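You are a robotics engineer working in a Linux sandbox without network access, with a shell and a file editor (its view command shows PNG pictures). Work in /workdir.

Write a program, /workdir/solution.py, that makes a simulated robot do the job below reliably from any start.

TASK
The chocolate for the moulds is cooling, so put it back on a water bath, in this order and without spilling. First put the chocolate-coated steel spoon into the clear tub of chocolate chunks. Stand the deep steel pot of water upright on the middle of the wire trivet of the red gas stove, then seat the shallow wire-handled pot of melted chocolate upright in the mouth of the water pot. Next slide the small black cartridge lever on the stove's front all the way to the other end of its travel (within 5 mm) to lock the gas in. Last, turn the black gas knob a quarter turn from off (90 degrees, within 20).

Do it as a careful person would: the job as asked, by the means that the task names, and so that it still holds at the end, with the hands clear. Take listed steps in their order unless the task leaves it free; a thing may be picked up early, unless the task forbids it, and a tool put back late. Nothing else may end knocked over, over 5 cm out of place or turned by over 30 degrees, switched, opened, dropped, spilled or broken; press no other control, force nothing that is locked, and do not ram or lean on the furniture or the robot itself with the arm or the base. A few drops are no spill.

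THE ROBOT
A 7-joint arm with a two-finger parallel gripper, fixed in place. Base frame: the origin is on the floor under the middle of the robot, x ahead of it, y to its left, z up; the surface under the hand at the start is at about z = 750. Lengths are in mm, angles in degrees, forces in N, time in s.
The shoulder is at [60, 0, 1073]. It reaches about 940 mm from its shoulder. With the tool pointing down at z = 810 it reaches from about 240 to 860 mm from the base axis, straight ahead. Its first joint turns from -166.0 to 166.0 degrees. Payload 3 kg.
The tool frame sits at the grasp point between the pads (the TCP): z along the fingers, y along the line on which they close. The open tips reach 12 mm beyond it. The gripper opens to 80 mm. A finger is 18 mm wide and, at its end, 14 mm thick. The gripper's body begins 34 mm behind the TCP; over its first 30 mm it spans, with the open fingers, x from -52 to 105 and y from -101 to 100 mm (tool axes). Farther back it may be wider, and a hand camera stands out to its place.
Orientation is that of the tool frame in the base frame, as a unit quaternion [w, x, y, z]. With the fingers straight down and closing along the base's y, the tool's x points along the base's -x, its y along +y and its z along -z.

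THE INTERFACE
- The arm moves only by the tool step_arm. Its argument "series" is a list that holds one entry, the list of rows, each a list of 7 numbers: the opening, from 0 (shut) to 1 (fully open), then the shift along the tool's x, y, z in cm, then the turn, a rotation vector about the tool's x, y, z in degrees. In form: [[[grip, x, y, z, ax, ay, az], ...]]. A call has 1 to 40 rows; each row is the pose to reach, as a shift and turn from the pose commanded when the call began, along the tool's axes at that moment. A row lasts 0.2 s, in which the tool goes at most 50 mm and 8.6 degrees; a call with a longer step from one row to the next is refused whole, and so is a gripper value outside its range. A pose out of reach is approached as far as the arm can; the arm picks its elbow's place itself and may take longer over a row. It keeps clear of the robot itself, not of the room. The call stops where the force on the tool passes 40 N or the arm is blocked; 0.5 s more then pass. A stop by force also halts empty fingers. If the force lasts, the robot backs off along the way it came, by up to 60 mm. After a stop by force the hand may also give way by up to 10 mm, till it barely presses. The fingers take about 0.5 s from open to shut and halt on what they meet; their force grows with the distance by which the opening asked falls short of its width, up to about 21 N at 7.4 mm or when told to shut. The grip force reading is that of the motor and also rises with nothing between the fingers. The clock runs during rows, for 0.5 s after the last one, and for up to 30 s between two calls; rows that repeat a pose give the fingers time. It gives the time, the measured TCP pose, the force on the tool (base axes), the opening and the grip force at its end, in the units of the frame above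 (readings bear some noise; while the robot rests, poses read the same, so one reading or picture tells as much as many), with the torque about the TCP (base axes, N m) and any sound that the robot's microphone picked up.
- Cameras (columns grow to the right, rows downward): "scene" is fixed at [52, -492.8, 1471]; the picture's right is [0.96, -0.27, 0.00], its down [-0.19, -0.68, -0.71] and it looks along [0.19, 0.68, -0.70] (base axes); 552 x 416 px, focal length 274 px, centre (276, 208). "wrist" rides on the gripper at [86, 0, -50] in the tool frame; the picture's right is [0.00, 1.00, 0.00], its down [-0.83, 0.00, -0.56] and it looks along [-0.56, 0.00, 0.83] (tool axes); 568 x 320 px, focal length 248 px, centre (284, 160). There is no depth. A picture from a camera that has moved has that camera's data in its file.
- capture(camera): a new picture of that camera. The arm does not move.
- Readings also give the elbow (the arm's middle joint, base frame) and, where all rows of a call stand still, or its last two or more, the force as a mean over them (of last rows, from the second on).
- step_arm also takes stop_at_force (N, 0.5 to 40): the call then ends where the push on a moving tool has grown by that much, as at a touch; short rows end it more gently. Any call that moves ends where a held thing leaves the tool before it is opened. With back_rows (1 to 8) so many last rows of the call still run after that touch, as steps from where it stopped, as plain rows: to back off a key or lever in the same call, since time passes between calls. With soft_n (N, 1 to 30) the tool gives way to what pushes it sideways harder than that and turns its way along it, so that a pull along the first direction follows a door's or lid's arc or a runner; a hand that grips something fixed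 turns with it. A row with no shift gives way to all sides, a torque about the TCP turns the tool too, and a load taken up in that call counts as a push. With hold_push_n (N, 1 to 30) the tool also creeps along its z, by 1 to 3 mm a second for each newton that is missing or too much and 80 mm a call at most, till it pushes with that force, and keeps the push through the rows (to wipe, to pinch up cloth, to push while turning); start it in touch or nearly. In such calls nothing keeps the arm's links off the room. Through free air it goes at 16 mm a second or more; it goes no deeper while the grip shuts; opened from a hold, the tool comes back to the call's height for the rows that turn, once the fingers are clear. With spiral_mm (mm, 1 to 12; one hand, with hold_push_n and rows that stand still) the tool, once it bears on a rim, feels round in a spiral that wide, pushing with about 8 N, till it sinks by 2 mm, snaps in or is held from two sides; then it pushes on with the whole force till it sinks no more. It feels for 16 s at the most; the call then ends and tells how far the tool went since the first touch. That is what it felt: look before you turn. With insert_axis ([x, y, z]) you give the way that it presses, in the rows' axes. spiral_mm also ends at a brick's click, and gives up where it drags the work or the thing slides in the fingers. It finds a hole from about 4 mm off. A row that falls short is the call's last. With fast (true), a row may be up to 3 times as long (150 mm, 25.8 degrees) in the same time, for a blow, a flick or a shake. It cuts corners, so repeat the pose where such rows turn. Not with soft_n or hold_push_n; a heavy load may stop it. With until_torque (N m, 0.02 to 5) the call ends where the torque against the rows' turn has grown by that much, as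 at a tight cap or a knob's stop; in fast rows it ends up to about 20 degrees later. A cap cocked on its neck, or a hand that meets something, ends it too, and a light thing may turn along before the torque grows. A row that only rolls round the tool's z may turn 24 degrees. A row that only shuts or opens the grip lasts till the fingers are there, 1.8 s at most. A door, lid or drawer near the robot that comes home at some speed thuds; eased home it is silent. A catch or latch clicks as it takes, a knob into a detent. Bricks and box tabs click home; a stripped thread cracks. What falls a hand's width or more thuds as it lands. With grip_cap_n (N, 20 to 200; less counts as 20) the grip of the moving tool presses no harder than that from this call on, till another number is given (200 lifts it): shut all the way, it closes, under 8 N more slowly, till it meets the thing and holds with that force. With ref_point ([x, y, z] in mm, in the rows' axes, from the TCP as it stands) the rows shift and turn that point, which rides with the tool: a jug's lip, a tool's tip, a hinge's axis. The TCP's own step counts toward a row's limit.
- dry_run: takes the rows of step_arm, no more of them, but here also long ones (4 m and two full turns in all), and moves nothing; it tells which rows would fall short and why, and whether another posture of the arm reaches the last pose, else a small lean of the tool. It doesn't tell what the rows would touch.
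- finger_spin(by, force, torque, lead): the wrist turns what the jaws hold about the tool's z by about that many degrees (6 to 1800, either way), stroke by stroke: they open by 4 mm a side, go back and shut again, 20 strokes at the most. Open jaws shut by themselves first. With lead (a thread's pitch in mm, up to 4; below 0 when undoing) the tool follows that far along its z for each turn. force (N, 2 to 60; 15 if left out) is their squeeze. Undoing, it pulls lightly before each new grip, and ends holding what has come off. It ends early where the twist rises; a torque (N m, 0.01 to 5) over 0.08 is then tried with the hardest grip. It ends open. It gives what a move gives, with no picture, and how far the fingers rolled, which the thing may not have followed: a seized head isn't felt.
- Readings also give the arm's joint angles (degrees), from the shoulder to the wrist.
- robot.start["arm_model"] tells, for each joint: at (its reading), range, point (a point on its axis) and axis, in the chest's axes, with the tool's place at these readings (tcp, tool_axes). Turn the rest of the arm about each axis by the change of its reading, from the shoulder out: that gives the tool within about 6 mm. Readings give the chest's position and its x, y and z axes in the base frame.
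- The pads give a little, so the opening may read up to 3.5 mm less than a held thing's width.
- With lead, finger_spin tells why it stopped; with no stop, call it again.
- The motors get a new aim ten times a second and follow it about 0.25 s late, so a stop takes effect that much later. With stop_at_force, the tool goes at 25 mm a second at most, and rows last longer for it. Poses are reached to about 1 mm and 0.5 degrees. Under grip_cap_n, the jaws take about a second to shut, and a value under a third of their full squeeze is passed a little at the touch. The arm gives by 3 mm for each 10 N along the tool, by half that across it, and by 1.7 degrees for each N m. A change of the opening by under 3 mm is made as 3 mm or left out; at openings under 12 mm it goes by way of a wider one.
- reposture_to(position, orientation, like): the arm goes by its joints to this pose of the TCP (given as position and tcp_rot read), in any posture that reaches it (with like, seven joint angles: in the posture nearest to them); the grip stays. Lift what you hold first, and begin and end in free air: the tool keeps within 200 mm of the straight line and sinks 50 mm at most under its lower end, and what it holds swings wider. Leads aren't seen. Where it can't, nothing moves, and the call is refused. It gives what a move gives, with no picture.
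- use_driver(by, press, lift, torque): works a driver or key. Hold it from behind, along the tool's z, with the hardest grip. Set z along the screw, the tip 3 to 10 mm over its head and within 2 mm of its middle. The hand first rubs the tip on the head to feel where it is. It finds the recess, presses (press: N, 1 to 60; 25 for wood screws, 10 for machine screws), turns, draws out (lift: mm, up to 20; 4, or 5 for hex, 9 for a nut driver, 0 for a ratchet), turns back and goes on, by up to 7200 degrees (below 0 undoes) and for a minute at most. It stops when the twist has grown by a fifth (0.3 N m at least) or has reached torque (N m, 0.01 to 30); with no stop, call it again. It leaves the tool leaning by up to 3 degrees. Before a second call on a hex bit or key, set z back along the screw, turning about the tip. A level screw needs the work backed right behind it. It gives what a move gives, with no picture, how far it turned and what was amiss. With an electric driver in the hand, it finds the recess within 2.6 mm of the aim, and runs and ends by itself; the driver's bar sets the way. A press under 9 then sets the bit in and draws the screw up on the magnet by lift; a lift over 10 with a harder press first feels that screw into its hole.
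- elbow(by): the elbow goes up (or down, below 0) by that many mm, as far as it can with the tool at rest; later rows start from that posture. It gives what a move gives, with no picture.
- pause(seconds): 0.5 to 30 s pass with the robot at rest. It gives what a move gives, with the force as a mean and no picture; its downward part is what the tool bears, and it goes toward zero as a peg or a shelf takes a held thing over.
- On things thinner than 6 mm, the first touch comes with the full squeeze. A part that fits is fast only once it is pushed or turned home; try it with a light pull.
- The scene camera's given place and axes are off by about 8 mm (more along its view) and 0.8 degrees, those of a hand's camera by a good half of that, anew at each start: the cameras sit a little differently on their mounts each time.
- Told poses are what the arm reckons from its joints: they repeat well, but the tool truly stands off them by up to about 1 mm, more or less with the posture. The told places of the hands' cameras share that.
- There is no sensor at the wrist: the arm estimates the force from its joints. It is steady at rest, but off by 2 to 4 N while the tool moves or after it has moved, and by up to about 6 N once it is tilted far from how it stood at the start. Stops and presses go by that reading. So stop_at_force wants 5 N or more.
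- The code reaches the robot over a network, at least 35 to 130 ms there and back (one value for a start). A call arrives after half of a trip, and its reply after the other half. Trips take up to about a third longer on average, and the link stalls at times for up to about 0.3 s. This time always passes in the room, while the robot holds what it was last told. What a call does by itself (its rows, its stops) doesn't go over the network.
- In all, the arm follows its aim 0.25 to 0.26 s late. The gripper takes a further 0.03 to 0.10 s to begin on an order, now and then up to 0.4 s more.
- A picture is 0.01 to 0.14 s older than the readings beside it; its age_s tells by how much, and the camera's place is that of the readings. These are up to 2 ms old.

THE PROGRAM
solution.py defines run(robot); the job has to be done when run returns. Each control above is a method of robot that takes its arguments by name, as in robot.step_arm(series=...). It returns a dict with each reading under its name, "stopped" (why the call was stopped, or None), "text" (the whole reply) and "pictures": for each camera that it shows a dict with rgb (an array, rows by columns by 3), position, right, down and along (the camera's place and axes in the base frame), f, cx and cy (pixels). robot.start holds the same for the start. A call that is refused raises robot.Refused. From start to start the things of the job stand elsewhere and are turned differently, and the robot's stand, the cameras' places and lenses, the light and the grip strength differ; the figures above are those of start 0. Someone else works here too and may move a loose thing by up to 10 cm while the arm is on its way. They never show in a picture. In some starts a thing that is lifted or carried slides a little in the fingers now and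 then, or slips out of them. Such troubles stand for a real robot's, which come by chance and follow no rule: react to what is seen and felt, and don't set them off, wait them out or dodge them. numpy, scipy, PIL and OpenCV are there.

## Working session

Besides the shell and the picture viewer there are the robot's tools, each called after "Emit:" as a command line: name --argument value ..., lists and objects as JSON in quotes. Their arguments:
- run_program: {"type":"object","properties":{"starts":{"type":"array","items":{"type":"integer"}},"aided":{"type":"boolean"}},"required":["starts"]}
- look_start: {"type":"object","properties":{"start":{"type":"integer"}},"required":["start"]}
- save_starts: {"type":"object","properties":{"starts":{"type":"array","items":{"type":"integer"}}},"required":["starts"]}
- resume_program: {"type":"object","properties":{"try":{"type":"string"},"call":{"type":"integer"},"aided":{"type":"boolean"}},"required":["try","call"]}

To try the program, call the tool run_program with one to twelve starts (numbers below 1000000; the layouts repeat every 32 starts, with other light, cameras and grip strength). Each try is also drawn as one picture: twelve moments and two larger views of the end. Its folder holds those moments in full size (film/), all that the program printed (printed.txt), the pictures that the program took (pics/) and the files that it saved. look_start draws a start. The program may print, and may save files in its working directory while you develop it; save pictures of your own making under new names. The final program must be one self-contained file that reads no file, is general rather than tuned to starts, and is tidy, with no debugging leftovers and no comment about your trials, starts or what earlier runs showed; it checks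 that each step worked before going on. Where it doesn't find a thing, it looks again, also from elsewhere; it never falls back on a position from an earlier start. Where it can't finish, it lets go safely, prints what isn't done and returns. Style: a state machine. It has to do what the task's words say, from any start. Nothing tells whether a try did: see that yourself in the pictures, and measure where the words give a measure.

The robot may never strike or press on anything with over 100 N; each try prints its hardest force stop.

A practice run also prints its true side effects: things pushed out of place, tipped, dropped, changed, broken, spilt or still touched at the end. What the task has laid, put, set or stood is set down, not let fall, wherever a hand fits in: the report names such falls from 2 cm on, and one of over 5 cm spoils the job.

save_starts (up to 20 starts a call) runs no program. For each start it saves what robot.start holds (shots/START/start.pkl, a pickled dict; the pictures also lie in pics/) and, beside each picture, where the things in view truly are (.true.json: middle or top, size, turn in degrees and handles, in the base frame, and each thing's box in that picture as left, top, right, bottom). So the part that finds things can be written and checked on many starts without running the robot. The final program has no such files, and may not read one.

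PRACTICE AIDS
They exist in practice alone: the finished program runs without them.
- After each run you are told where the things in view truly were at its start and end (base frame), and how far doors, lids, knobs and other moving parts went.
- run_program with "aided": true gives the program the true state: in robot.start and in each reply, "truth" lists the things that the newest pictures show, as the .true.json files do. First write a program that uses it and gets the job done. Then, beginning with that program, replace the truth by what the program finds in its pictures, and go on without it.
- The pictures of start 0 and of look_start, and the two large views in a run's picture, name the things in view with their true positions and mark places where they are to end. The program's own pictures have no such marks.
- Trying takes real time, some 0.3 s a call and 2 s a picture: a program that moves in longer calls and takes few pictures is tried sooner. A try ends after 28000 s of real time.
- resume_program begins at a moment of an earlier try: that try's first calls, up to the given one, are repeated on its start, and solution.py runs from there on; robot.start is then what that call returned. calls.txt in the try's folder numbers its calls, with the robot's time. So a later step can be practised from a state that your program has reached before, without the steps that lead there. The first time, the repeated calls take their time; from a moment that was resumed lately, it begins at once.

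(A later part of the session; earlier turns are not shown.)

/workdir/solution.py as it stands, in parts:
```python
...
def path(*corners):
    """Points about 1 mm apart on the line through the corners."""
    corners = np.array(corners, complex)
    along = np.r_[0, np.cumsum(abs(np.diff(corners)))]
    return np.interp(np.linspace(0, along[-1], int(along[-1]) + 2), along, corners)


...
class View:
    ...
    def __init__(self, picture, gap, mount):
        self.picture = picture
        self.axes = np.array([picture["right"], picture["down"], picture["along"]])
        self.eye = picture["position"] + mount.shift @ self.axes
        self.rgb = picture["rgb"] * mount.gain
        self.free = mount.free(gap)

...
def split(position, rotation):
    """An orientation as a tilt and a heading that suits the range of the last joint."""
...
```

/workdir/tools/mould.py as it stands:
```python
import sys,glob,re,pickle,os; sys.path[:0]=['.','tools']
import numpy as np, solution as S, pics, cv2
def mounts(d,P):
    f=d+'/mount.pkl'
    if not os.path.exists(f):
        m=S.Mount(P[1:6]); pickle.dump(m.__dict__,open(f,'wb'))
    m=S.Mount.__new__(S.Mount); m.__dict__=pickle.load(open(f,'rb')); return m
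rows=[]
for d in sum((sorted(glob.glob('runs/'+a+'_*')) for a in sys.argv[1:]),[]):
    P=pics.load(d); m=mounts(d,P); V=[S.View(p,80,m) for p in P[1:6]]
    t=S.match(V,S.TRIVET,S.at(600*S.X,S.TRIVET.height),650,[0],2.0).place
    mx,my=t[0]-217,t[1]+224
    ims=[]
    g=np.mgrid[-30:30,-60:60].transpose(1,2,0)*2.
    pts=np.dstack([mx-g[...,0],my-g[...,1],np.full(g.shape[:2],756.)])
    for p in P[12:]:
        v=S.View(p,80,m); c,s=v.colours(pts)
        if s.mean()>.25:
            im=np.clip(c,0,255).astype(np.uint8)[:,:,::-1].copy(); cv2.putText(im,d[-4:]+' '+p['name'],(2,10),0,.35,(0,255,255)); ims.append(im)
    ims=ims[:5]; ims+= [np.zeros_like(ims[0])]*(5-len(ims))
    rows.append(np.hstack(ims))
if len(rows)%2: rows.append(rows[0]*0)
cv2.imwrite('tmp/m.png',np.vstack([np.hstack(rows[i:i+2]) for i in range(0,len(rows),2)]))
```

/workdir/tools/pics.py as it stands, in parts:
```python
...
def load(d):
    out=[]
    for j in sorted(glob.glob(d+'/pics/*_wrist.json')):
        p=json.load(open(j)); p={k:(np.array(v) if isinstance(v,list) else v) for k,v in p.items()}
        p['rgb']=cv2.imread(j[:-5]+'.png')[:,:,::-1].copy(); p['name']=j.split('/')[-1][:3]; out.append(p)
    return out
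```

Emit:
run_program --starts '[9959,10868,10969,11070,11171,11272,11373,11474,11575,11676,11777]'

```text
start 9959: the program ran to its end; ended at 271 s after 145 calls; force stops 0; side effects: none; picture: runs/066_start9959/film.png
truly, at the start (base frame, mm): dessert spoon middle [678.0, 49.0, 764.0], turned -89.0 degrees; chocolate chunk tub middle [894.0, 295.0, 794.0], turned -85.0 degrees; steel water pot middle [323.0, -195.0, 797.0], turned 176.0 degrees; stove trivet top [856.0, -49.0, 865.0], turned -90.0 degrees; melting pot middle [639.0, 342.0, 784.0], turned -100.0 degrees; water bath top [324.0, -176.0, 790.0], turned -162.0 degrees; cartridge lever middle [719.0, -213.0, 818.0], slid to 0.0 (shut 0.0, open 34.0); gas knob middle [719.0, -157.0, 798.0], turned to 0.0 degrees (shut 0.0, open 170.0); chopping board middle [658.0, -125.0, 754.0], turned -93.0 degrees
truly, at the end (base frame, mm): dessert spoon middle [893.0, 300.0, 825.0], turned -99.0 degrees; chocolate chunk tub middle [894.0, 295.0, 794.0], turned -85.0 degrees; steel water pot middle [855.0, -30.0, 912.0], turned 6.0 degrees; melting pot middle [822.0, -29.0, 947.0], turned -121.0 degrees; cartridge lever middle [719.0, -213.0, 784.0], slid to 34.0 (shut 0.0, open 34.0); gas knob middle [719.0, -157.0, 798.0], turned to 90.2 degrees (shut 0.0, open 170.0); chopping board middle [658.0, -125.0, 754.0], turned -93.0 degrees; cartridge cover middle [866.0, -210.0, 832.0], turned to -0.0 degrees (shut 0.0, open 100.0); foil wrapper middle [718.0, -377.0, 751.0], its own corners [[669.0, -369.0, 751.0], [697.0, -422.0, 751.0], [767.0, -385.0, 750.0], [739.0, -332.0, 751.0]], 100% lying open; wire trivet middle [862.0, -41.0, 853.0], turned -90.0 degrees; foil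 wrapper middle [721.0, -383.0, 751.0], its own corners [[671.0, -387.0, 751.0], [710.0, -432.0, 751.0], [771.0, -380.0, 751.0], [731.0, -334.0, 751.0]], 100% lying open; foil wrapper middle [724.0, -385.0, 751.0], its own corners [[674.0, -383.0, 751.0], [708.0, -432.0, 751.0], [774.0, -388.0, 751.0], [740.0, -338.0, 751.0]], 100% lying open; portable gas stove middle [860.0, -77.0, 806.0], turned -91.0 degrees; label sheet middle [753.0, -416.0, 750.0], its own corners [[551.0, -272.0, 750.0], [557.0, -569.0, 751.0], [955.0, -560.0, 750.0], [949.0, -264.0, 750.0]], 100% lying open; filled mould middle [639.0, 175.0, 753.0], turned 2.0 degrees
truly, parts that move: cartridge lever slides from 0 (shut) to 34 (open) mm: 0 at the start, 0 to 34 on the way, 34 at the end; gas knob turns from 0 (shut) to 170 (open) degrees: 0 at the start, 0 to 90.2 on the way, 90.2 at the end; cartridge cover turns from 0 (shut) to 100 (open) degrees: -0 at the start, -0 to -0 on the way, -0 at the end
Done.

start 10868: the program ran to its end; ended at 273 s after 144 calls; force stops 0; side effects: none; picture: runs/066_start10868/film.png
truly, at the start (base frame, mm): dessert spoon middle [628.0, 99.0, 764.0], turned -89.0 degrees; chocolate chunk tub middle [844.0, 346.0, 794.0], turned -84.0 degrees; steel water pot middle [295.0, -179.0, 797.0], turned 163.0 degrees; stove trivet top [806.0, 1.0, 865.0], turned -90.0 degrees; melting pot middle [588.0, 393.0, 784.0], turned -100.0 degrees; water bath top [300.0, -161.0, 790.0], turned -175.0 degrees; cartridge lever middle [669.0, -163.0, 818.0], slid to 0.0 (shut 0.0, open 34.0); gas knob middle [669.0, -107.0, 798.0], turned to 0.0 degrees (shut 0.0, open 170.0)
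truly, at the end (base frame, mm): dessert spoon middle [840.0, 344.0, 824.0], turned -97.0 degrees; chocolate chunk tub middle [844.0, 346.0, 794.0], turned -85.0 degrees; steel water pot middle [810.0, 22.0, 912.0], turned 3.0 degrees; stove trivet top [806.0, 1.0, 865.0], turned -90.0 degrees; melting pot middle [777.0, 24.0, 947.0], turned -120.0 degrees; cartridge lever middle [669.0, -163.0, 784.0], slid to 34.0 (shut 0.0, open 34.0); gas knob middle [669.0, -107.0, 798.0], turned to 90.3 degrees (shut 0.0, open 170.0); chopping board middle [608.0, -75.0, 754.0], turned -93.0 degrees; cartridge cover middle [817.0, -160.0, 832.0], turned to -0.0 degrees (shut 0.0, open 100.0); foil wrapper middle [668.0, -327.0, 751.0], its own corners [[619.0, -319.0, 751.0], [647.0, -372.0, 751.0], [717.0, -335.0, 750.0], [689.0, -282.0, 751.0]], 100% lying open; wire trivet middle [812.0, 10.0, 853.0], turned -90.0 degrees; foil wrapper middle [671.0, -333.0, 751.0], its own corners [[621.0, -337.0, 751.0], [661.0, -382.0, 751.0], [721.0, -329.0, 751.0], [681.0, -284.0, 751.0]], 100% lying open; foil wrapper middle [674.0, -335.0, 751.0], its own corners [[624.0, -333.0, 751.0], [658.0, -382.0, 751.0], [724.0, -337.0, 751.0], [690.0, -288.0, 751.0]], 100% lying open; portable gas stove middle [810.0, -27.0, 806.0], turned -91.0 degrees; gas cartridge middle [824.0, -150.0, 803.0], turned -91.0 degrees; label sheet middle [703.0, -366.0, 750.0], its own corners [[501.0, -222.0, 750.0], [507.0, -519.0, 751.0], [905.0, -510.0, 750.0], [899.0, -213.0, 750.0]], 100% lying open
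truly, parts that move: cartridge lever slides from 0 (shut) to 34 (open) mm: 0 at the start, 0 to 34 on the way, 34 at the end; gas knob turns from 0 (shut) to 170 (open) degrees: 0 at the start, 0 to 90.3 on the way, 90.3 at the end; cartridge cover turns from 0 (shut) to 100 (open) degrees: -0 at the start, -0 to -0 on the way, -0 at the end
Done.

start 10969: the program ran to its end; ended at 251 s after 143 calls; force stops 0; side effects: none; picture: runs/066_start10969/film.png
truly, at the start (base frame, mm): dessert spoon middle [628.0, -1.0, 764.0], turned -89.0 degrees; chocolate chunk tub middle [844.0, 246.0, 794.0], turned -84.0 degrees; steel water pot middle [385.0, -316.0, 797.0], turned 64.0 degrees; stove trivet top [806.0, -99.0, 865.0], turned -90.0 degrees; melting pot middle [588.0, 293.0, 784.0], turned -100.0 degrees; water bath top [402.0, -324.0, 790.0], turned 86.0 degrees; cartridge lever middle [669.0, -263.0, 818.0], slid to 0.0 (shut 0.0, open 34.0); gas knob middle [669.0, -207.0, 798.0], turned to 0.0 degrees (shut 0.0, open 170.0); filled mould middle [589.0, 125.0, 753.0], turned 2.0 degrees; pointed chocolate chunk middle [801.0, 257.0, 834.0], turned -85.0 degrees; chocolate slab middle [814.0, 252.0, 816.0], turned -85.0 degrees; filled mould middle [727.0, 234.0, 753.0], turned 4.0 degrees
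truly, at the end (base frame, mm): dessert spoon middle [840.0, 247.0, 825.0], turned -96.0 degrees; chocolate chunk tub middle [844.0, 246.0, 794.0], turned -84.0 degrees; steel water pot middle [809.0, -76.0, 912.0], turned -8.0 degrees; melting pot middle [771.0, -74.0, 947.0], turned -121.0 degrees; cartridge lever middle [669.0, -263.0, 784.0], slid to 34.0 (shut 0.0, open 34.0); gas knob middle [669.0, -207.0, 798.0], turned to 90.1 degrees (shut 0.0, open 170.0); chopping board middle [608.0, -175.0, 754.0], turned -93.0 degrees; cartridge cover middle [816.0, -260.0, 832.0], turned to -0.0 degrees (shut 0.0, open 100.0); foil wrapper middle [668.0, -427.0, 751.0], its own corners [[619.0, -419.0, 751.0], [647.0, -472.0, 751.0], [717.0, -435.0, 750.0], [689.0, -382.0, 751.0]], 100% lying open; wire trivet middle [812.0, -90.0, 853.0], turned -90.0 degrees; foil wrapper middle [671.0, -433.0, 751.0], its own corners [[621.0, -437.0, 751.0], [661.0, -482.0, 751.0], [721.0, -429.0, 751.0], [681.0, -384.0, 751.0]], 100% lying open; foil wrapper middle [674.0, -435.0, 751.0], its own corners [[624.0, -433.0, 751.0], [658.0, -482.0, 751.0], [724.0, -437.0, 751.0], [690.0, -388.0, 751.0]], 100% lying open; portable gas stove middle [810.0, -127.0, 806.0], turned -91.0 degrees; gas cartridge middle [824.0, -250.0, 803.0], turned 89.0 degrees; label sheet middle [703.0, -466.0, 750.0], its own corners [[501.0, -322.0, 750.0], [507.0, -619.0, 751.0], [905.0, -610.0, 750.0], [899.0, -313.0, 750.0]], 100% lying open; filled mould middle [589.0, 125.0, 753.0], turned 2.0 degrees
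truly, parts that move: cartridge lever slides from 0 (shut) to 34 (open) mm: 0 at the start, 0 to 34 on the way, 34 at the end; gas knob turns from 0 (shut) to 170 (open) degrees: 0 at the start, 0 to 90.1 on the way, 90.1 at the end; cartridge cover turns from 0 (shut) to 100 (open) degrees: -0 at the start, -0 to -0 on the way, -0 at the end
Done.

start 11070: the program ran to its end; ended at 274 s after 144 calls; force stops 0; side effects: none; picture: runs/066_start11070/film.png
truly, at the start (base frame, mm): dessert spoon middle [628.0, 99.0, 764.0], turned -89.0 degrees; chocolate chunk tub middle [844.0, 345.0, 794.0], turned -85.0 degrees; steel water pot middle [429.0, 77.0, 797.0], turned -157.0 degrees; stove trivet top [806.0, 1.0, 865.0], turned -90.0 degrees; melting pot middle [589.0, 392.0, 784.0], turned -100.0 degrees; water bath top [422.0, 94.0, 790.0], turned -135.0 degrees; cartridge lever middle [669.0, -163.0, 818.0], slid to 0.0 (shut 0.0, open 34.0); gas knob middle [669.0, -107.0, 798.0], turned to 0.0 degrees (shut 0.0, open 170.0); filled mould middle [589.0, 225.0, 753.0], turned 2.0 degrees
truly, at the end (base frame, mm): dessert spoon middle [841.0, 348.0, 825.0], turned -98.0 degrees; chocolate chunk tub middle [844.0, 345.0, 794.0], turned -84.0 degrees; steel water pot middle [802.0, 20.0, 912.0], turned 7.0 degrees; melting pot middle [770.0, 21.0, 947.0], turned -121.0 degrees; cartridge lever middle [669.0, -163.0, 784.0], slid to 34.0 (shut 0.0, open 34.0); gas knob middle [669.0, -107.0, 798.0], turned to 89.7 degrees (shut 0.0, open 170.0); chopping board middle [608.0, -75.0, 754.0], turned -93.0 degrees; foil wrapper middle [668.0, -327.0, 751.0], its own corners [[619.0, -319.0, 751.0], [647.0, -372.0, 751.0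], [717.0, -335.0, 750.0], [689.0, -282.0, 751.0]], 100% lying open; cartridge cover middle [816.0, -160.0, 832.0], turned to -0.0 degrees (shut 0.0, open 100.0); foil wrapper middle [671.0, -333.0, 751.0], its own corners [[621.0, -337.0, 751.0], [660.0, -382.0, 751.0], [721.0, -330.0, 751.0], [681.0, -284.0, 751.0]], 100% lying open; foil wrapper middle [674.0, -335.0, 751.0], its own corners [[624.0, -333.0, 751.0], [658.0, -382.0, 751.0], [724.0, -338.0, 751.0], [690.0, -288.0, 751.0]], 100% lying open; wire trivet middle [812.0, 9.0, 853.0], turned -90.0 degrees; portable gas stove middle [810.0, -28.0, 806.0], turned -91.0 degrees; gas cartridge middle [824.0, -150.0, 803.0], turned 88.0 degrees; label sheet middle [703.0, -366.0, 750.0], its own corners [[501.0, -222.0, 750.0], [507.0, -519.0, 751.0], [905.0, -510.0, 750.0], [899.0, -214.0, 750.0]], 100% lying open; filled mould middle [589.0, 225.0, 753.0], turned 2.0 degrees
truly, parts that move: cartridge lever slides from 0 (shut) to 34 (open) mm: 0 at the start, 0 to 34 on the way, 34 at the end; gas knob turns from 0 (shut) to 170 (open) degrees: 0 at the start, 0 to 89.8 on the way, 89.7 at the end; cartridge cover turns from 0 (shut) to 100 (open) degrees: -0 at the start, -0 to -0 on the way, -0 at the end
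Done.

start 11171: the program ran to its end; ended at 260 s after 146 calls; force stops 0; side effects: none; picture: runs/066_start11171/film.png
truly, at the start (base frame, mm): dessert spoon middle [628.0, 149.0, 764.0], turned -89.0 degrees; chocolate chunk tub middle [844.0, 396.0, 794.0], turned -84.0 degrees; steel water pot middle [406.0, -97.0, 797.0], turned -115.0 degrees; stove trivet top [806.0, 51.0, 865.0], turned -90.0 degrees; melting pot middle [588.0, 443.0, 784.0], turned -100.0 degrees; water bath top [389.0, -89.0, 790.0], turned -93.0 degrees; cartridge lever middle [669.0, -113.0, 818.0], slid to 0.0 (shut 0.0, open 34.0); gas knob middle [669.0, -57.0, 798.0], turned to 0.0 degrees (shut 0.0, open 170.0); chopping board middle [608.0, -25.0, 754.0], turned -93.0 degrees; filled mould middle [589.0, 275.0, 753.0], turned 2.0 degrees
truly, at the end (base frame, mm): dessert spoon middle [846.0, 402.0, 832.0], turned -105.0 degrees; chocolate chunk tub middle [844.0, 396.0, 794.0], turned -85.0 degrees; steel water pot middle [806.0, 73.0, 912.0], turned 8.0 degrees; stove trivet top [806.0, 51.0, 865.0], turned -90.0 degrees; melting pot middle [774.0, 74.0, 947.0], turned -120.0 degrees; cartridge lever middle [669.0, -113.0, 784.0], slid to 34.0 (shut 0.0, open 34.0); gas knob middle [669.0, -57.0, 798.0], turned to 90.5 degrees (shut 0.0, open 170.0); chopping board middle [608.0, -25.0, 754.0], turned -93.0 degrees; cartridge cover middle [816.0, -110.0, 832.0], turned to -0.0 degrees (shut 0.0, open 100.0); foil wrapper middle [668.0, -277.0, 751.0], its own corners [[619.0, -269.0, 751.0], [647.0, -322.0, 751.0], [717.0, -285.0, 750.0], [689.0, -232.0, 751.0]], 100% lying open; wire trivet middle [812.0, 60.0, 853.0], turned -90.0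 degrees; foil wrapper middle [671.0, -283.0, 751.0], its own corners [[621.0, -287.0, 751.0], [661.0, -332.0, 751.0], [721.0, -279.0, 751.0], [681.0, -234.0, 751.0]], 100% lying open; foil wrapper middle [674.0, -285.0, 751.0], its own corners [[624.0, -283.0, 751.0], [658.0, -332.0, 751.0], [724.0, -287.0, 751.0], [690.0, -238.0, 751.0]], 100% lying open; portable gas stove middle [810.0, 23.0, 806.0], turned -91.0 degrees; label sheet middle [703.0, -316.0, 750.0], its own corners [[501.0, -172.0, 750.0], [507.0, -469.0, 751.0], [905.0, -460.0, 750.0], [899.0, -163.0, 750.0]], 100% lying open; filled mould middle [589.0, 275.0, 753.0], turned 2.0 degrees
truly, parts that move: cartridge lever slides from 0 (shut) to 34 (open) mm: 0 at the start, 0 to 34 on the way, 34 at the end; gas knob turns from 0 (shut) to 170 (open) degrees: 0 at the start, 0 to 90.5 on the way, 90.5 at the end; cartridge cover turns from 0 (shut) to 100 (open) degrees: -0 at the start, -0 to -0 on the way, -0 at the end
Done.

start 11272: the program ran to its end; ended at 259 s after 145 calls; force stops 0; side effects: none; picture: runs/066_start11272/film.png
truly, at the start (base frame, mm): dessert spoon middle [628.0, 49.0, 764.0], turned -89.0 degrees; chocolate chunk tub middle [844.0, 295.0, 794.0], turned -85.0 degrees; steel water pot middle [344.0, -257.0, 797.0], turned -57.0 degrees; stove trivet top [806.0, -49.0, 865.0], turned -90.0 degrees; melting pot middle [589.0, 342.0, 784.0], turned -100.0 degrees; water bath top [328.0, -267.0, 790.0], turned -35.0 degrees; cartridge lever middle [669.0, -213.0, 818.0], slid to 0.0 (shut 0.0, open 34.0); gas knob middle [669.0, -157.0, 798.0], turned to 0.0 degrees (shut 0.0, open 170.0)
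truly, at the end (base frame, mm): dessert spoon middle [840.0, 296.0, 825.0], turned -97.0 degrees; chocolate chunk tub middle [844.0, 295.0, 794.0], turned -85.0 degrees; steel water pot middle [811.0, -66.0, 912.0], turned 178.0 degrees; stove trivet top [806.0, -49.0, 865.0], turned -90.0 degrees; melting pot middle [779.0, -28.0, 946.0], turned -120.0 degrees; cartridge lever middle [669.0, -213.0, 784.0], slid to 34.0 (shut 0.0, open 34.0); gas knob middle [669.0, -157.0, 798.0], turned to 90.0 degrees (shut 0.0, open 170.0); chopping board middle [608.0, -125.0, 754.0], turned -93.0 degrees; cartridge cover middle [816.0, -210.0, 832.0], turned to -0.0 degrees (shut 0.0, open 100.0); foil wrapper middle [668.0, -377.0, 751.0], its own corners [[619.0, -369.0, 751.0], [647.0, -422.0, 751.0], [717.0, -385.0, 750.0], [689.0, -332.0, 751.0]], 100% lying open; wire trivet middle [812.0, -41.0, 853.0], turned -90.0 degrees; foil wrapper middle [671.0, -383.0, 751.0], its own corners [[621.0, -387.0, 751.0], [660.0, -432.0, 751.0], [721.0, -380.0, 751.0], [681.0, -334.0, 751.0]], 100% lying open; foil wrapper middle [674.0, -385.0, 751.0], its own corners [[624.0, -383.0, 751.0], [658.0, -432.0, 751.0], [724.0, -388.0, 751.0], [690.0, -338.0, 751.0]], 100% lying open; portable gas stove middle [810.0, -78.0, 806.0], turned -91.0 degrees; gas cartridge middle [824.0, -200.0, 803.0], turned 89.0 degrees; label sheet middle [703.0, -416.0, 750.0], its own corners [[501.0, -272.0, 750.0], [507.0, -569.0, 751.0], [905.0, -560.0, 750.0], [899.0, -264.0, 750.0]], 100% lying open
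truly, parts that move: cartridge lever slides from 0 (shut) to 34 (open) mm: 0 at the start, 0 to 34 on the way, 34 at the end; gas knob turns from 0 (shut) to 170 (open) degrees: 0 at the start, 0 to 90 on the way, 90 at the end; cartridge cover turns from 0 (shut) to 100 (open) degrees: -0 at the start, -0 to -0 on the way, -0 at the end
Done.

start 11373: the program ran to its end; ended at 334 s after 182 calls; force stops 0; side effects: none; picture: runs/066_start11373/film.png
truly, at the start (base frame, mm): dessert spoon middle [628.0, -101.0, 764.0], turned -89.0 degrees; chocolate chunk tub middle [844.0, 146.0, 794.0], turned -84.0 degrees; steel water pot middle [389.0, -403.0, 797.0], turned -124.0 degrees; stove trivet top [806.0, -199.0, 865.0], turned -90.0 degrees; melting pot middle [588.0, 193.0, 784.0], turned -100.0 degrees; water bath top [374.0, -393.0, 790.0], turned -102.0 degrees; cartridge lever middle [669.0, -363.0, 818.0], slid to 0.0 (shut 0.0, open 34.0); gas knob middle [669.0, -307.0, 798.0], turned to 0.0 degrees (shut 0.0, open 170.0); chopping board middle [608.0, -275.0, 754.0], turned -93.0 degrees; filled mould middle [589.0, 25.0, 753.0], turned 2.0 degrees
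truly, at the end (base frame, mm): dessert spoon middle [836.0, 144.0, 832.0], turned -97.0 degrees; chocolate chunk tub middle [844.0, 145.0, 794.0], turned -85.0 degrees; steel water pot middle [803.0, -217.0, 912.0], turned 162.0 degrees; melting pot middle [776.0, -180.0, 946.0], turned -121.0 degrees; cartridge lever middle [669.0, -363.0, 784.0], slid to 34.0 (shut 0.0, open 34.0); gas knob middle [669.0, -307.0, 798.0], turned to 90.3 degrees (shut 0.0, open 170.0); chopping board middle [608.0, -275.0, 754.0], turned -93.0 degrees; cartridge cover middle [817.0, -360.0, 832.0], turned to -0.0 degrees (shut 0.0, open 100.0); foil wrapper middle [668.0, -527.0, 751.0], its own corners [[619.0, -519.0, 751.0], [647.0, -572.0, 751.0], [717.0, -535.0, 750.0], [689.0, -482.0, 751.0]], 100% lying open; wire trivet middle [812.0, -191.0, 853.0], turned -90.0 degrees; foil wrapper middle [671.0, -533.0, 751.0], its own corners [[621.0, -537.0, 751.0], [661.0, -582.0, 751.0], [721.0, -529.0, 751.0], [681.0, -484.0, 751.0]], 100% lying open; foil wrapper middle [674.0, -535.0, 751.0], its own corners [[624.0, -533.0, 751.0], [658.0, -582.0, 751.0], [724.0, -537.0, 751.0], [690.0, -488.0, 751.0]], 100% lying open; portable gas stove middle [811.0, -227.0, 806.0], turned -91.0 degrees; label sheet middle [703.0, -566.0, 750.0], its own corners [[501.0, -422.0, 750.0], [507.0, -719.0, 751.0], [905.0, -710.0, 750.0], [899.0, -413.0, 750.0]], 100% lying open; filled mould middle [589.0, 25.0, 753.0], turned 2.0 degrees
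truly, parts that move: cartridge lever slides from 0 (shut) to 34 (open) mm: 0 at the start, 0 to 34 on the way, 34 at the end; gas knob turns from 0 (shut) to 170 (open) degrees: 0 at the start, 0 to 90.3 on the way, 90.3 at the end; cartridge cover turns from 0 (shut) to 100 (open) degrees: -0 at the start, -0 to -0 on the way, -0 at the end
take_spoon: a move was stopped: stopped in row 7: the held thing left the tool; the commanded pose is now the measured one
take_melting_pot: a move was stopped: stopped in row 7: the held thing left the tool; the commanded pose is now the measured one
Done.

start 11474: the program ran to its end; ended at 259 s after 146 calls; force stops 0; side effects: none; picture: runs/066_start11474/film.png
truly, at the start (base frame, mm): dessert spoon middle [628.0, 99.0, 764.0], turned -89.0 degrees; chocolate chunk tub middle [844.0, 345.0, 794.0], turned -85.0 degrees; steel water pot middle [352.0, -77.0, 797.0], turned -75.0 degrees; stove trivet top [806.0, 1.0, 865.0], turned -90.0 degrees; melting pot middle [589.0, 392.0, 784.0], turned -100.0 degrees; water bath top [334.0, -82.0, 790.0], turned -53.0 degrees; cartridge lever middle [669.0, -163.0, 818.0], slid to 0.0 (shut 0.0, open 34.0); gas knob middle [669.0, -107.0, 798.0], turned to 0.0 degrees (shut 0.0, open 170.0); filled mould middle [589.0, 225.0, 753.0], turned 2.0 degrees; chopping board middle [608.0, -75.0, 754.0], turned -93.0 degrees; wire trivet middle [812.0, 9.0, 853.0], turned -90.0 degrees; portable gas stove middle [810.0, -28.0, 806.0], turned -91.0 degrees; cartridge cover middle [817.0, -160.0, 832.0], turned to -0.0 degrees (shut 0.0, open 100.0)
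truly, at the end (base frame, mm): dessert spoon middle [840.0, 346.0, 825.0], turned -96.0 degrees; chocolate chunk tub middle [844.0, 345.0, 794.0], turned -85.0 degrees; steel water pot middle [807.0, -16.0, 912.0], turned 179.0 degrees; stove trivet top [806.0, 1.0, 865.0], turned -90.0 degrees; melting pot middle [772.0, 22.0, 947.0], turned -119.0 degrees; water bath top [807.0, 3.0, 905.0], turned -159.0 degrees; cartridge lever middle [669.0, -163.0, 784.0], slid to 34.0 (shut 0.0, open 34.0); gas knob middle [669.0, -107.0, 798.0], turned to 90.0 degrees (shut 0.0, open 170.0); chopping board middle [608.0, -75.0, 754.0], turned -93.0 degrees; cartridge cover middle [816.0, -160.0, 832.0], turned to -0.0 degrees (shut 0.0, open 100.0); foil wrapper middle [668.0, -327.0, 751.0], its own corners [[619.0, -319.0, 751.0], [647.0, -372.0, 751.0], [717.0, -335.0, 750.0], [689.0, -282.0, 751.0]], 100% lying open; wire trivet middle [812.0, 9.0, 853.0], turned -90.0 degrees; foil wrapper middle [671.0, -333.0, 751.0], its own corners [[621.0, -337.0, 751.0], [660.0, -382.0, 751.0], [721.0, -330.0, 751.0], [681.0, -284.0, 751.0]], 100% lying open; foil wrapper middle [674.0, -335.0, 751.0], its own corners [[624.0, -333.0, 751.0], [658.0, -382.0, 751.0], [724.0, -338.0, 751.0], [690.0, -288.0, 751.0]], 100% lying open; portable gas stove middle [810.0, -28.0, 806.0], turned -91.0 degrees; gas cartridge middle [824.0, -150.0, 803.0], turned 89.0 degrees
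truly, parts that move: cartridge lever slides from 0 (shut) to 34 (open) mm: 0 at the start, 0 to 34 on the way, 34 at the end; gas knob turns from 0 (shut) to 170 (open) degrees: 0 at the start, 0 to 90 on the way, 90 at the end; cartridge cover turns from 0 (shut) to 100 (open) degrees: -0 at the start, -0 to -0 on the way, -0 at the end
Done.

start 11575: the program ran to its end; ended at 254 s after 145 calls; force stops 0; side effects: none; picture: runs/066_start11575/film.png
truly, at the start (base frame, mm): dessert spoon middle [628.0, 99.0, 764.0], turned -89.0 degrees; chocolate chunk tub middle [844.0, 346.0, 794.0], turned -84.0 degrees; steel water pot middle [417.0, 183.0, 797.0], turned 136.0 degrees; stove trivet top [806.0, 1.0, 865.0], turned -90.0 degrees; melting pot middle [588.0, 393.0, 784.0], turned -100.0 degrees; water bath top [430.0, 196.0, 790.0], turned 158.0 degrees; cartridge lever middle [669.0, -163.0, 818.0], slid to 0.0 (shut 0.0, open 34.0); gas knob middle [669.0, -107.0, 798.0], turned to 0.0 degrees (shut 0.0, open 170.0); wire trivet middle [812.0, 9.0, 853.0], turned -90.0 degrees; chopping board middle [608.0, -75.0, 754.0], turned -93.0 degrees; portable gas stove middle [810.0, -27.0, 806.0], turned -91.0 degrees; cartridge cover middle [817.0, -160.0, 832.0], turned to -0.0 degrees (shut 0.0, open 100.0); gas cartridge middle [824.0, -150.0, 802.0], turned -91.0 degrees; filled mould middle [589.0, 225.0, 753.0], turned 2.0 degrees
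truly, at the end (base frame, mm): dessert spoon middle [840.0, 348.0, 825.0], turned -97.0 degrees; chocolate chunk tub middle [844.0, 346.0, 794.0], turned -85.0 degrees; steel water pot middle [808.0, 21.0, 912.0], turned 1.0 degrees; melting pot middle [774.0, 21.0, 947.0], turned -121.0 degrees; cartridge lever middle [669.0, -163.0, 784.0], slid to 34.0 (shut 0.0, open 34.0); gas knob middle [669.0, -107.0, 798.0], turned to 90.0 degrees (shut 0.0, open 170.0); chopping board middle [608.0, -75.0, 754.0], turned -93.0 degrees; cartridge cover middle [817.0, -160.0, 832.0], turned to -0.0 degrees (shut 0.0, open 100.0); foil wrapper middle [668.0, -327.0, 751.0], its own corners [[619.0, -319.0, 751.0], [647.0, -372.0, 751.0], [717.0, -335.0, 750.0], [689.0, -282.0, 751.0]], 100% lying open; wire trivet middle [812.0, 9.0, 853.0], turned -90.0 degrees; foil wrapper middle [671.0, -333.0, 751.0], its own corners [[621.0, -337.0, 751.0], [661.0, -382.0, 751.0], [721.0, -329.0, 751.0], [681.0, -284.0, 751.0]], 100% lying open; foil wrapper middle [674.0, -335.0, 751.0], its own corners [[624.0, -333.0, 751.0], [658.0, -382.0, 751.0], [724.0, -337.0, 751.0], [690.0, -288.0, 751.0]], 100% lying open; portable gas stove middle [810.0, -27.0, 806.0], turned -91.0 degrees; label sheet middle [703.0, -366.0, 750.0], its own corners [[501.0, -222.0, 750.0], [507.0, -519.0, 751.0], [905.0, -510.0, 750.0], [899.0, -213.0, 750.0]], 100% lying open; filled mould middle [589.0, 225.0, 753.0], turned 2.0 degrees
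truly, parts that move: cartridge lever slides from 0 (shut) to 34 (open) mm: 0 at the start, 0 to 34 on the way, 34 at the end; gas knob turns from 0 (shut) to 170 (open) degrees: 0 at the start, 0 to 90 on the way, 90 at the end; cartridge cover turns from 0 (shut) to 100 (open) degrees: -0 at the start, -0 to -0 on the way, -0 at the end
Done.

start 11676: the program ran to its end; ended at 279 s after 147 calls; force stops 0; side effects: none; picture: runs/066_start11676/film.png
truly, at the start (base frame, mm): dessert spoon middle [628.0, 49.0, 764.0], turned -89.0 degrees; chocolate chunk tub middle [844.0, 295.0, 794.0], turned -85.0 degrees; steel water pot middle [330.0, -138.0, 797.0], turned -31.0 degrees; stove trivet top [806.0, -49.0, 865.0], turned -90.0 degrees; melting pot middle [589.0, 342.0, 784.0], turned -100.0 degrees; water bath top [320.0, -154.0, 790.0], turned -9.0 degrees; cartridge lever middle [669.0, -213.0, 818.0], slid to 0.0 (shut 0.0, open 34.0); gas knob middle [669.0, -157.0, 798.0], turned to 0.0 degrees (shut 0.0, open 170.0); filled mould middle [589.0, 175.0, 753.0], turned 2.0 degrees
truly, at the end (base frame, mm): dessert spoon middle [840.0, 298.0, 825.0], turned -96.0 degrees; chocolate chunk tub middle [844.0, 295.0, 794.0], turned -85.0 degrees; steel water pot middle [808.0, -66.0, 912.0], turned 176.0 degrees; melting pot middle [775.0, -29.0, 947.0], turned -120.0 degrees; cartridge lever middle [669.0, -213.0, 784.0], slid to 34.0 (shut 0.0, open 34.0); gas knob middle [669.0, -157.0, 798.0], turned to 90.5 degrees (shut 0.0, open 170.0); chopping board middle [608.0, -125.0, 754.0], turned -93.0 degrees; cartridge cover middle [816.0, -210.0, 832.0], turned to -0.0 degrees (shut 0.0, open 100.0); foil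 wrapper middle [668.0, -377.0, 751.0], its own corners [[619.0, -369.0, 751.0], [647.0, -422.0, 751.0], [717.0, -385.0, 750.0], [689.0, -332.0, 751.0]], 100% lying open; foil wrapper middle [671.0, -383.0, 751.0], its own corners [[621.0, -387.0, 751.0], [660.0, -432.0, 751.0], [721.0, -380.0, 751.0], [681.0, -334.0, 751.0]], 100% lying open; wire trivet middle [812.0, -41.0, 853.0], turned -90.0 degrees; foil wrapper middle [674.0, -385.0, 751.0], its own corners [[624.0, -383.0, 751.0], [658.0, -432.0, 751.0], [724.0, -388.0, 751.0], [690.0, -338.0, 751.0]], 100% lying open; portable gas stove middle [810.0, -78.0, 806.0], turned -91.0 degrees; gas cartridge middle [824.0, -200.0, 803.0], turned 89.0 degrees; label sheet middle [703.0, -416.0, 750.0], its own corners [[501.0, -272.0, 750.0], [507.0, -569.0, 751.0], [905.0, -560.0, 750.0], [899.0, -264.0, 750.0]], 100% lying open; filled mould middle [589.0, 175.0, 753.0], turned 2.0 degrees
truly, parts that move: cartridge lever slides from 0 (shut) to 34 (open) mm: 0 at the start, 0 to 34 on the way, 34 at the end; gas knob turns from 0 (shut) to 170 (open) degrees: 0 at the start, 0 to 90.5 on the way, 90.5 at the end; cartridge cover turns from 0 (shut) to 100 (open) degrees: -0 at the start, -0 to -0 on the way, -0 at the end
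Done.

start 11777: the program ran to its end; ended at 262 s after 145 calls; force stops 0; side effects: none; picture: runs/066_start11777/film.png
truly, at the start (base frame, mm): dessert spoon middle [628.0, -1.0, 764.0], turned -89.0 degrees; chocolate chunk tub middle [844.0, 246.0, 794.0], turned -84.0 degrees; steel water pot middle [345.0, -133.0, 797.0], turned -52.0 degrees; stove trivet top [806.0, -99.0, 865.0], turned -90.0 degrees; melting pot middle [588.0, 293.0, 784.0], turned -100.0 degrees; water bath top [330.0, -145.0, 790.0], turned -30.0 degrees; cartridge lever middle [669.0, -263.0, 818.0], slid to 0.0 (shut 0.0, open 34.0); gas knob middle [669.0, -207.0, 798.0], turned to 0.0 degrees (shut 0.0, open 170.0); chopping board middle [608.0, -175.0, 754.0], turned -93.0 degrees
truly, at the end (base frame, mm): dessert spoon middle [841.0, 248.0, 825.0], turned -97.0 degrees; chocolate chunk tub middle [844.0, 246.0, 794.0], turned -84.0 degrees; steel water pot middle [804.0, -116.0, 912.0], turned 173.0 degrees; melting pot middle [771.0, -79.0, 947.0], turned -119.0 degrees; cartridge lever middle [669.0, -263.0, 784.0], slid to 34.0 (shut 0.0, open 34.0); gas knob middle [669.0, -207.0, 798.0], turned to 90.5 degrees (shut 0.0, open 170.0); chopping board middle [608.0, -175.0, 754.0], turned -93.0 degrees; cartridge cover middle [817.0, -260.0, 832.0], turned to -0.0 degrees (shut 0.0, open 100.0); foil wrapper middle [668.0, -427.0, 751.0], its own corners [[619.0, -419.0, 751.0], [647.0, -472.0, 751.0], [717.0, -435.0, 750.0], [689.0, -382.0, 751.0]], 100% lying open; foil wrapper middle [671.0, -433.0, 751.0], its own corners [[621.0, -437.0, 751.0], [661.0, -482.0, 751.0], [721.0, -429.0, 751.0], [681.0, -384.0, 751.0]], 100% lying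 open; wire trivet middle [812.0, -91.0, 853.0], turned -90.0 degrees; foil wrapper middle [674.0, -435.0, 751.0], its own corners [[624.0, -433.0, 751.0], [658.0, -482.0, 751.0], [724.0, -437.0, 751.0], [690.0, -388.0, 751.0]], 100% lying open; portable gas stove middle [810.0, -127.0, 806.0], turned -91.0 degrees; gas cartridge middle [824.0, -250.0, 803.0], turned -91.0 degrees; label sheet middle [703.0, -466.0, 750.0], its own corners [[501.0, -322.0, 750.0], [507.0, -619.0, 751.0], [905.0, -610.0, 750.0], [899.0, -313.0, 750.0]], 100% lying open; filled mould middle [589.0, 125.0, 753.0], turned 2.0 degrees
truly, parts that move: cartridge lever slides from 0 (shut) to 34 (open) mm: 0 at the start, 0 to 34 on the way, 34 at the end; gas knob turns from 0 (shut) to 170 (open) degrees: 0 at the start, 0 to 90.5 on the way, 90.5 at the end; cartridge cover turns from 0 (shut) to 100 (open) degrees: -0 at the start, -0 to -0 on the way, -0 at the end
Done.
```

```bash
cd /workdir && python3 - <<'EOF'
import sys,glob; sys.path[:0]=['.','tools']
import numpy as np, pics, cv2
ims=[]
for d in sorted(glob.glob('runs/066_*')):
    P=pics.load(d)
    idx=[j for j in range(len(P)) for i in range(6,j-1) if np.linalg.norm(P[i]['position']-P[j]['position'])<3 and P[j]['position'][0]>600 and i<12 and j<26]
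    p=P[idx[0]]; im=p['rgb'][::-1,::-1,::-1][70:250,154:414]
    im=cv2.resize(im,None,fx=1.2,fy=1.2,interpolation=cv2.INTER_CUBIC); cv2.putText(im,d.split('start')[1],(4,16),0,.55,(0,255,255),2); ims.append(im)
P=pics.load('runs/066_start11373'); n=len(P)
for i in (13,n-11,n-10,n-5,n-1):
    im=cv2.resize(P[i]['rgb'][::-1,::-1,::-1][:,53:515],ims[0].shape[1::-1],interpolation=cv2.INTER_AREA); cv2.putText(im,'11373 '+P[i]['name'],(4,16),0,.55,(0,255,255),2); ims.append(im)
cv2.imwrite('tmp/m_tubs.png',np.vstack([np.hstack(ims[i:i+4]) for i in range(0,len(ims),4)]))
EOF
python3 tools/mould.py 066; md5sum solution.py; grep -n "#" solution.py | grep -v "# ---" | cut -c1-120; grep -n "open(\|print(\|truth" solution.py
```

```text
ea93c5d0eb7e10e8a77e3e874b071cee  solution.py
20:CAMERA = np.array([86.0, 0.0, -50.0])  # the wrist camera, in the tool frame
110:# Points in a thing's own plane are complex numbers.
205:STOVE = Shape("stove", TABLE + 84, 0.28, range(-60, 61, 3), [  # x points to its back
209:PANEL = Shape("control panel", TABLE + 48, 0.35, [0], [  # from the front, about the knob's axis
232:    PAD_EDGES = (  # from, to, and the way to the brighter side
377:WRIST = 207.0  # from the TCP back to the wrist's centre
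378:REACH = 695.0  # the longest stretch that leaves the elbow well bent
379:CLEAR = TABLE + 265  # a TCP height at which the empty hand passes over everything
380:SOFT, FIRM = 20, 200  # caps on the grip force
426:        self.touching = False  # whether the last move ended at a touch
527:Pinch = namedtuple("Pinch", "along rise")  # where on the spoon, and how the shutting hand rises
529:# The spoon rolls on edge in the fingers, so the first pinch rises to spare what is under it.
530:# The others keep low, for a spoon that lies flat or has something beside its handle.
533:EMPTY = 0.3  # shut fingers that read less than this hold nothing
534:ON_TRIVET = TRIVET.height + 96  # the height of the water pot's rim when it stands there
535:SEATED = ON_TRIVET + 10  # and that of the melting pot's rim in it
536:WALL = 30  # how far under the rim the water pot is pinched
537:BULK = {STOVE: (127, 156), TUB: (95, 69), WATER_POT: (65, 65), MELTING_POT: (65, 65)}  # half sizes
556:        tip = 12 * -rotation[2, 2] + 27 * abs(rotation[2, 1])  # how far the lower finger hangs
598:        self.seen = {}  # the last known pose of each shape
599:        self.grasp = None  # how the thing in the hand was taken
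601:        self.pinch = None  # the last one tried
603:        self.tub_view = None  # the pose and the view of the last look into the tub
604:        self.parking = None  # where the melting pot has stood on the table
923:State = namedtuple("State", "done on_success on_setback")  # done: how many goals are reached
952:            print(f"{state.__name__}: {setback}")
956:    print(f"Not done: {', '.join(GOALS[STATES[state].done:])}." if state else "Done.")
965:            print(f"recover: {setback}")
```

View /workdir/tmp/m_tubs.png

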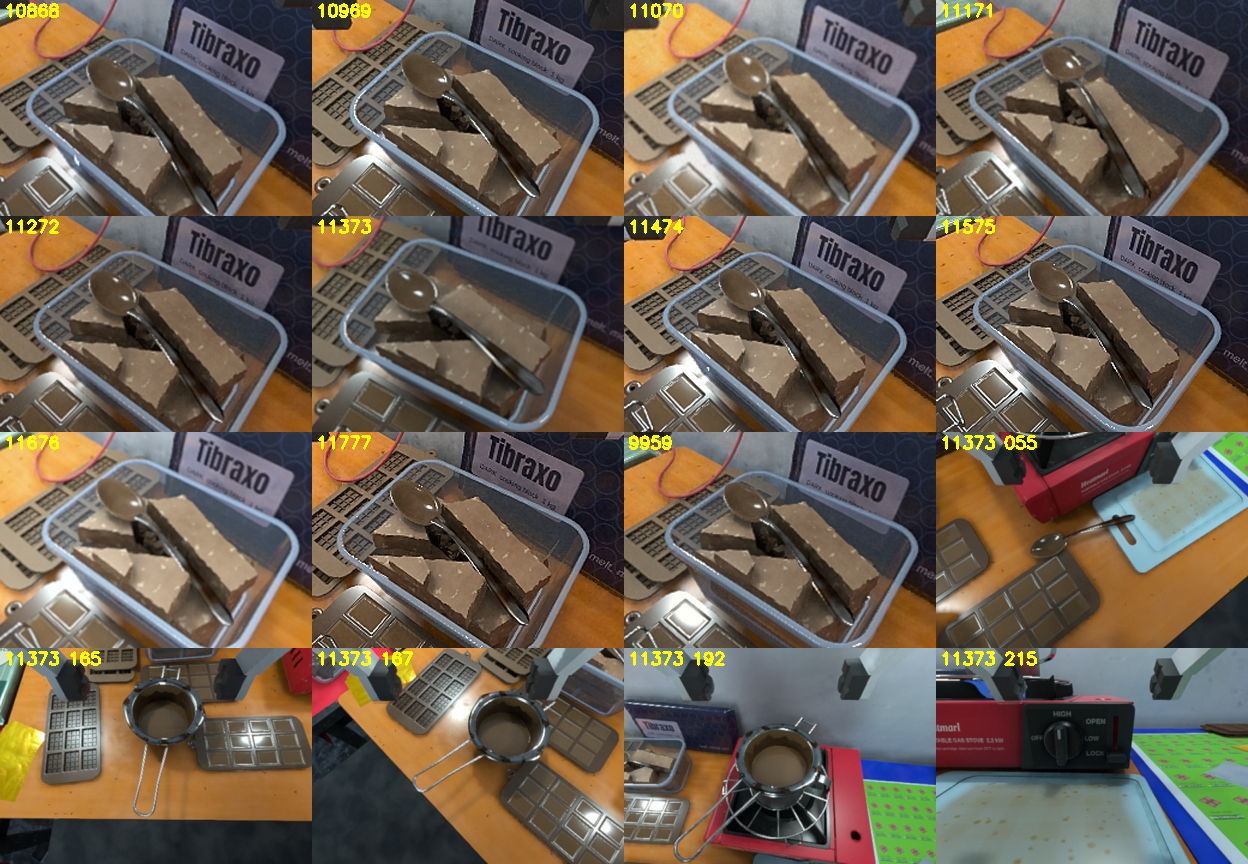

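View /workdir/tmp/m.png

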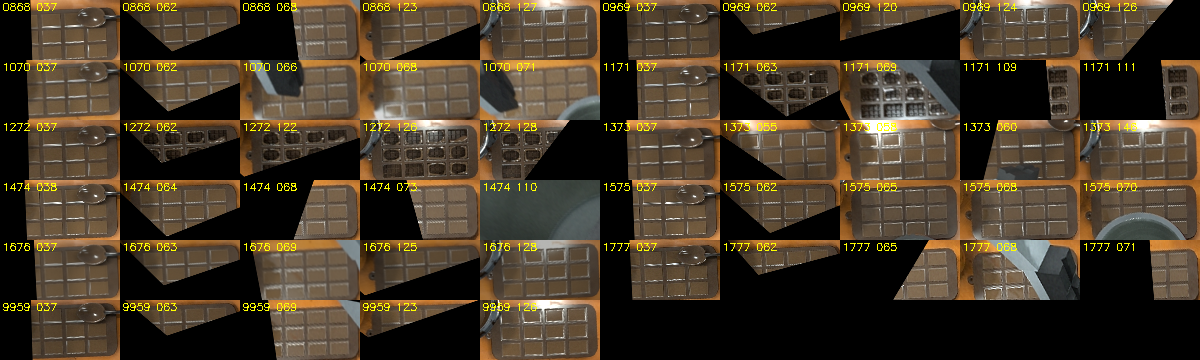

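```bash
cd /workdir && python3 - <<'EOF'
import sys; sys.path[:0]=['.','tools']
import numpy as np, pics, cv2
ims=[]
for d,names in (('runs/066_start11171',('037','069')),('runs/066_start11272',('037','126'))):
    for p in pics.load(d):
        if p['name'] in names:
            im=p['rgb'][::-1,::-1,::-1].copy(); cv2.putText(im,d[-5:]+' '+p['name'],(4,310),0,.55,(0,255,255),2); ims.append(im)
cv2.imwrite('tmp/m.png',np.vstack([np.hstack(ims[i:i+2]) for i in (0,2)]))
EOF
cmp solution.py tmp/solution_v5.py && echo same
```

```text
same
```

View /workdir/tmp/m.png

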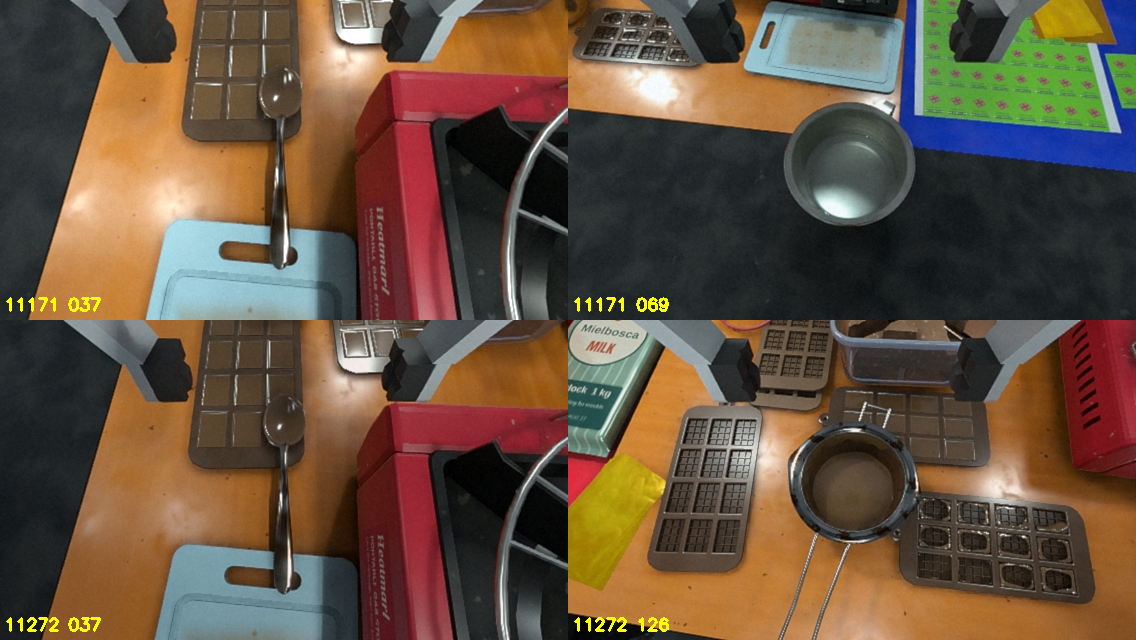

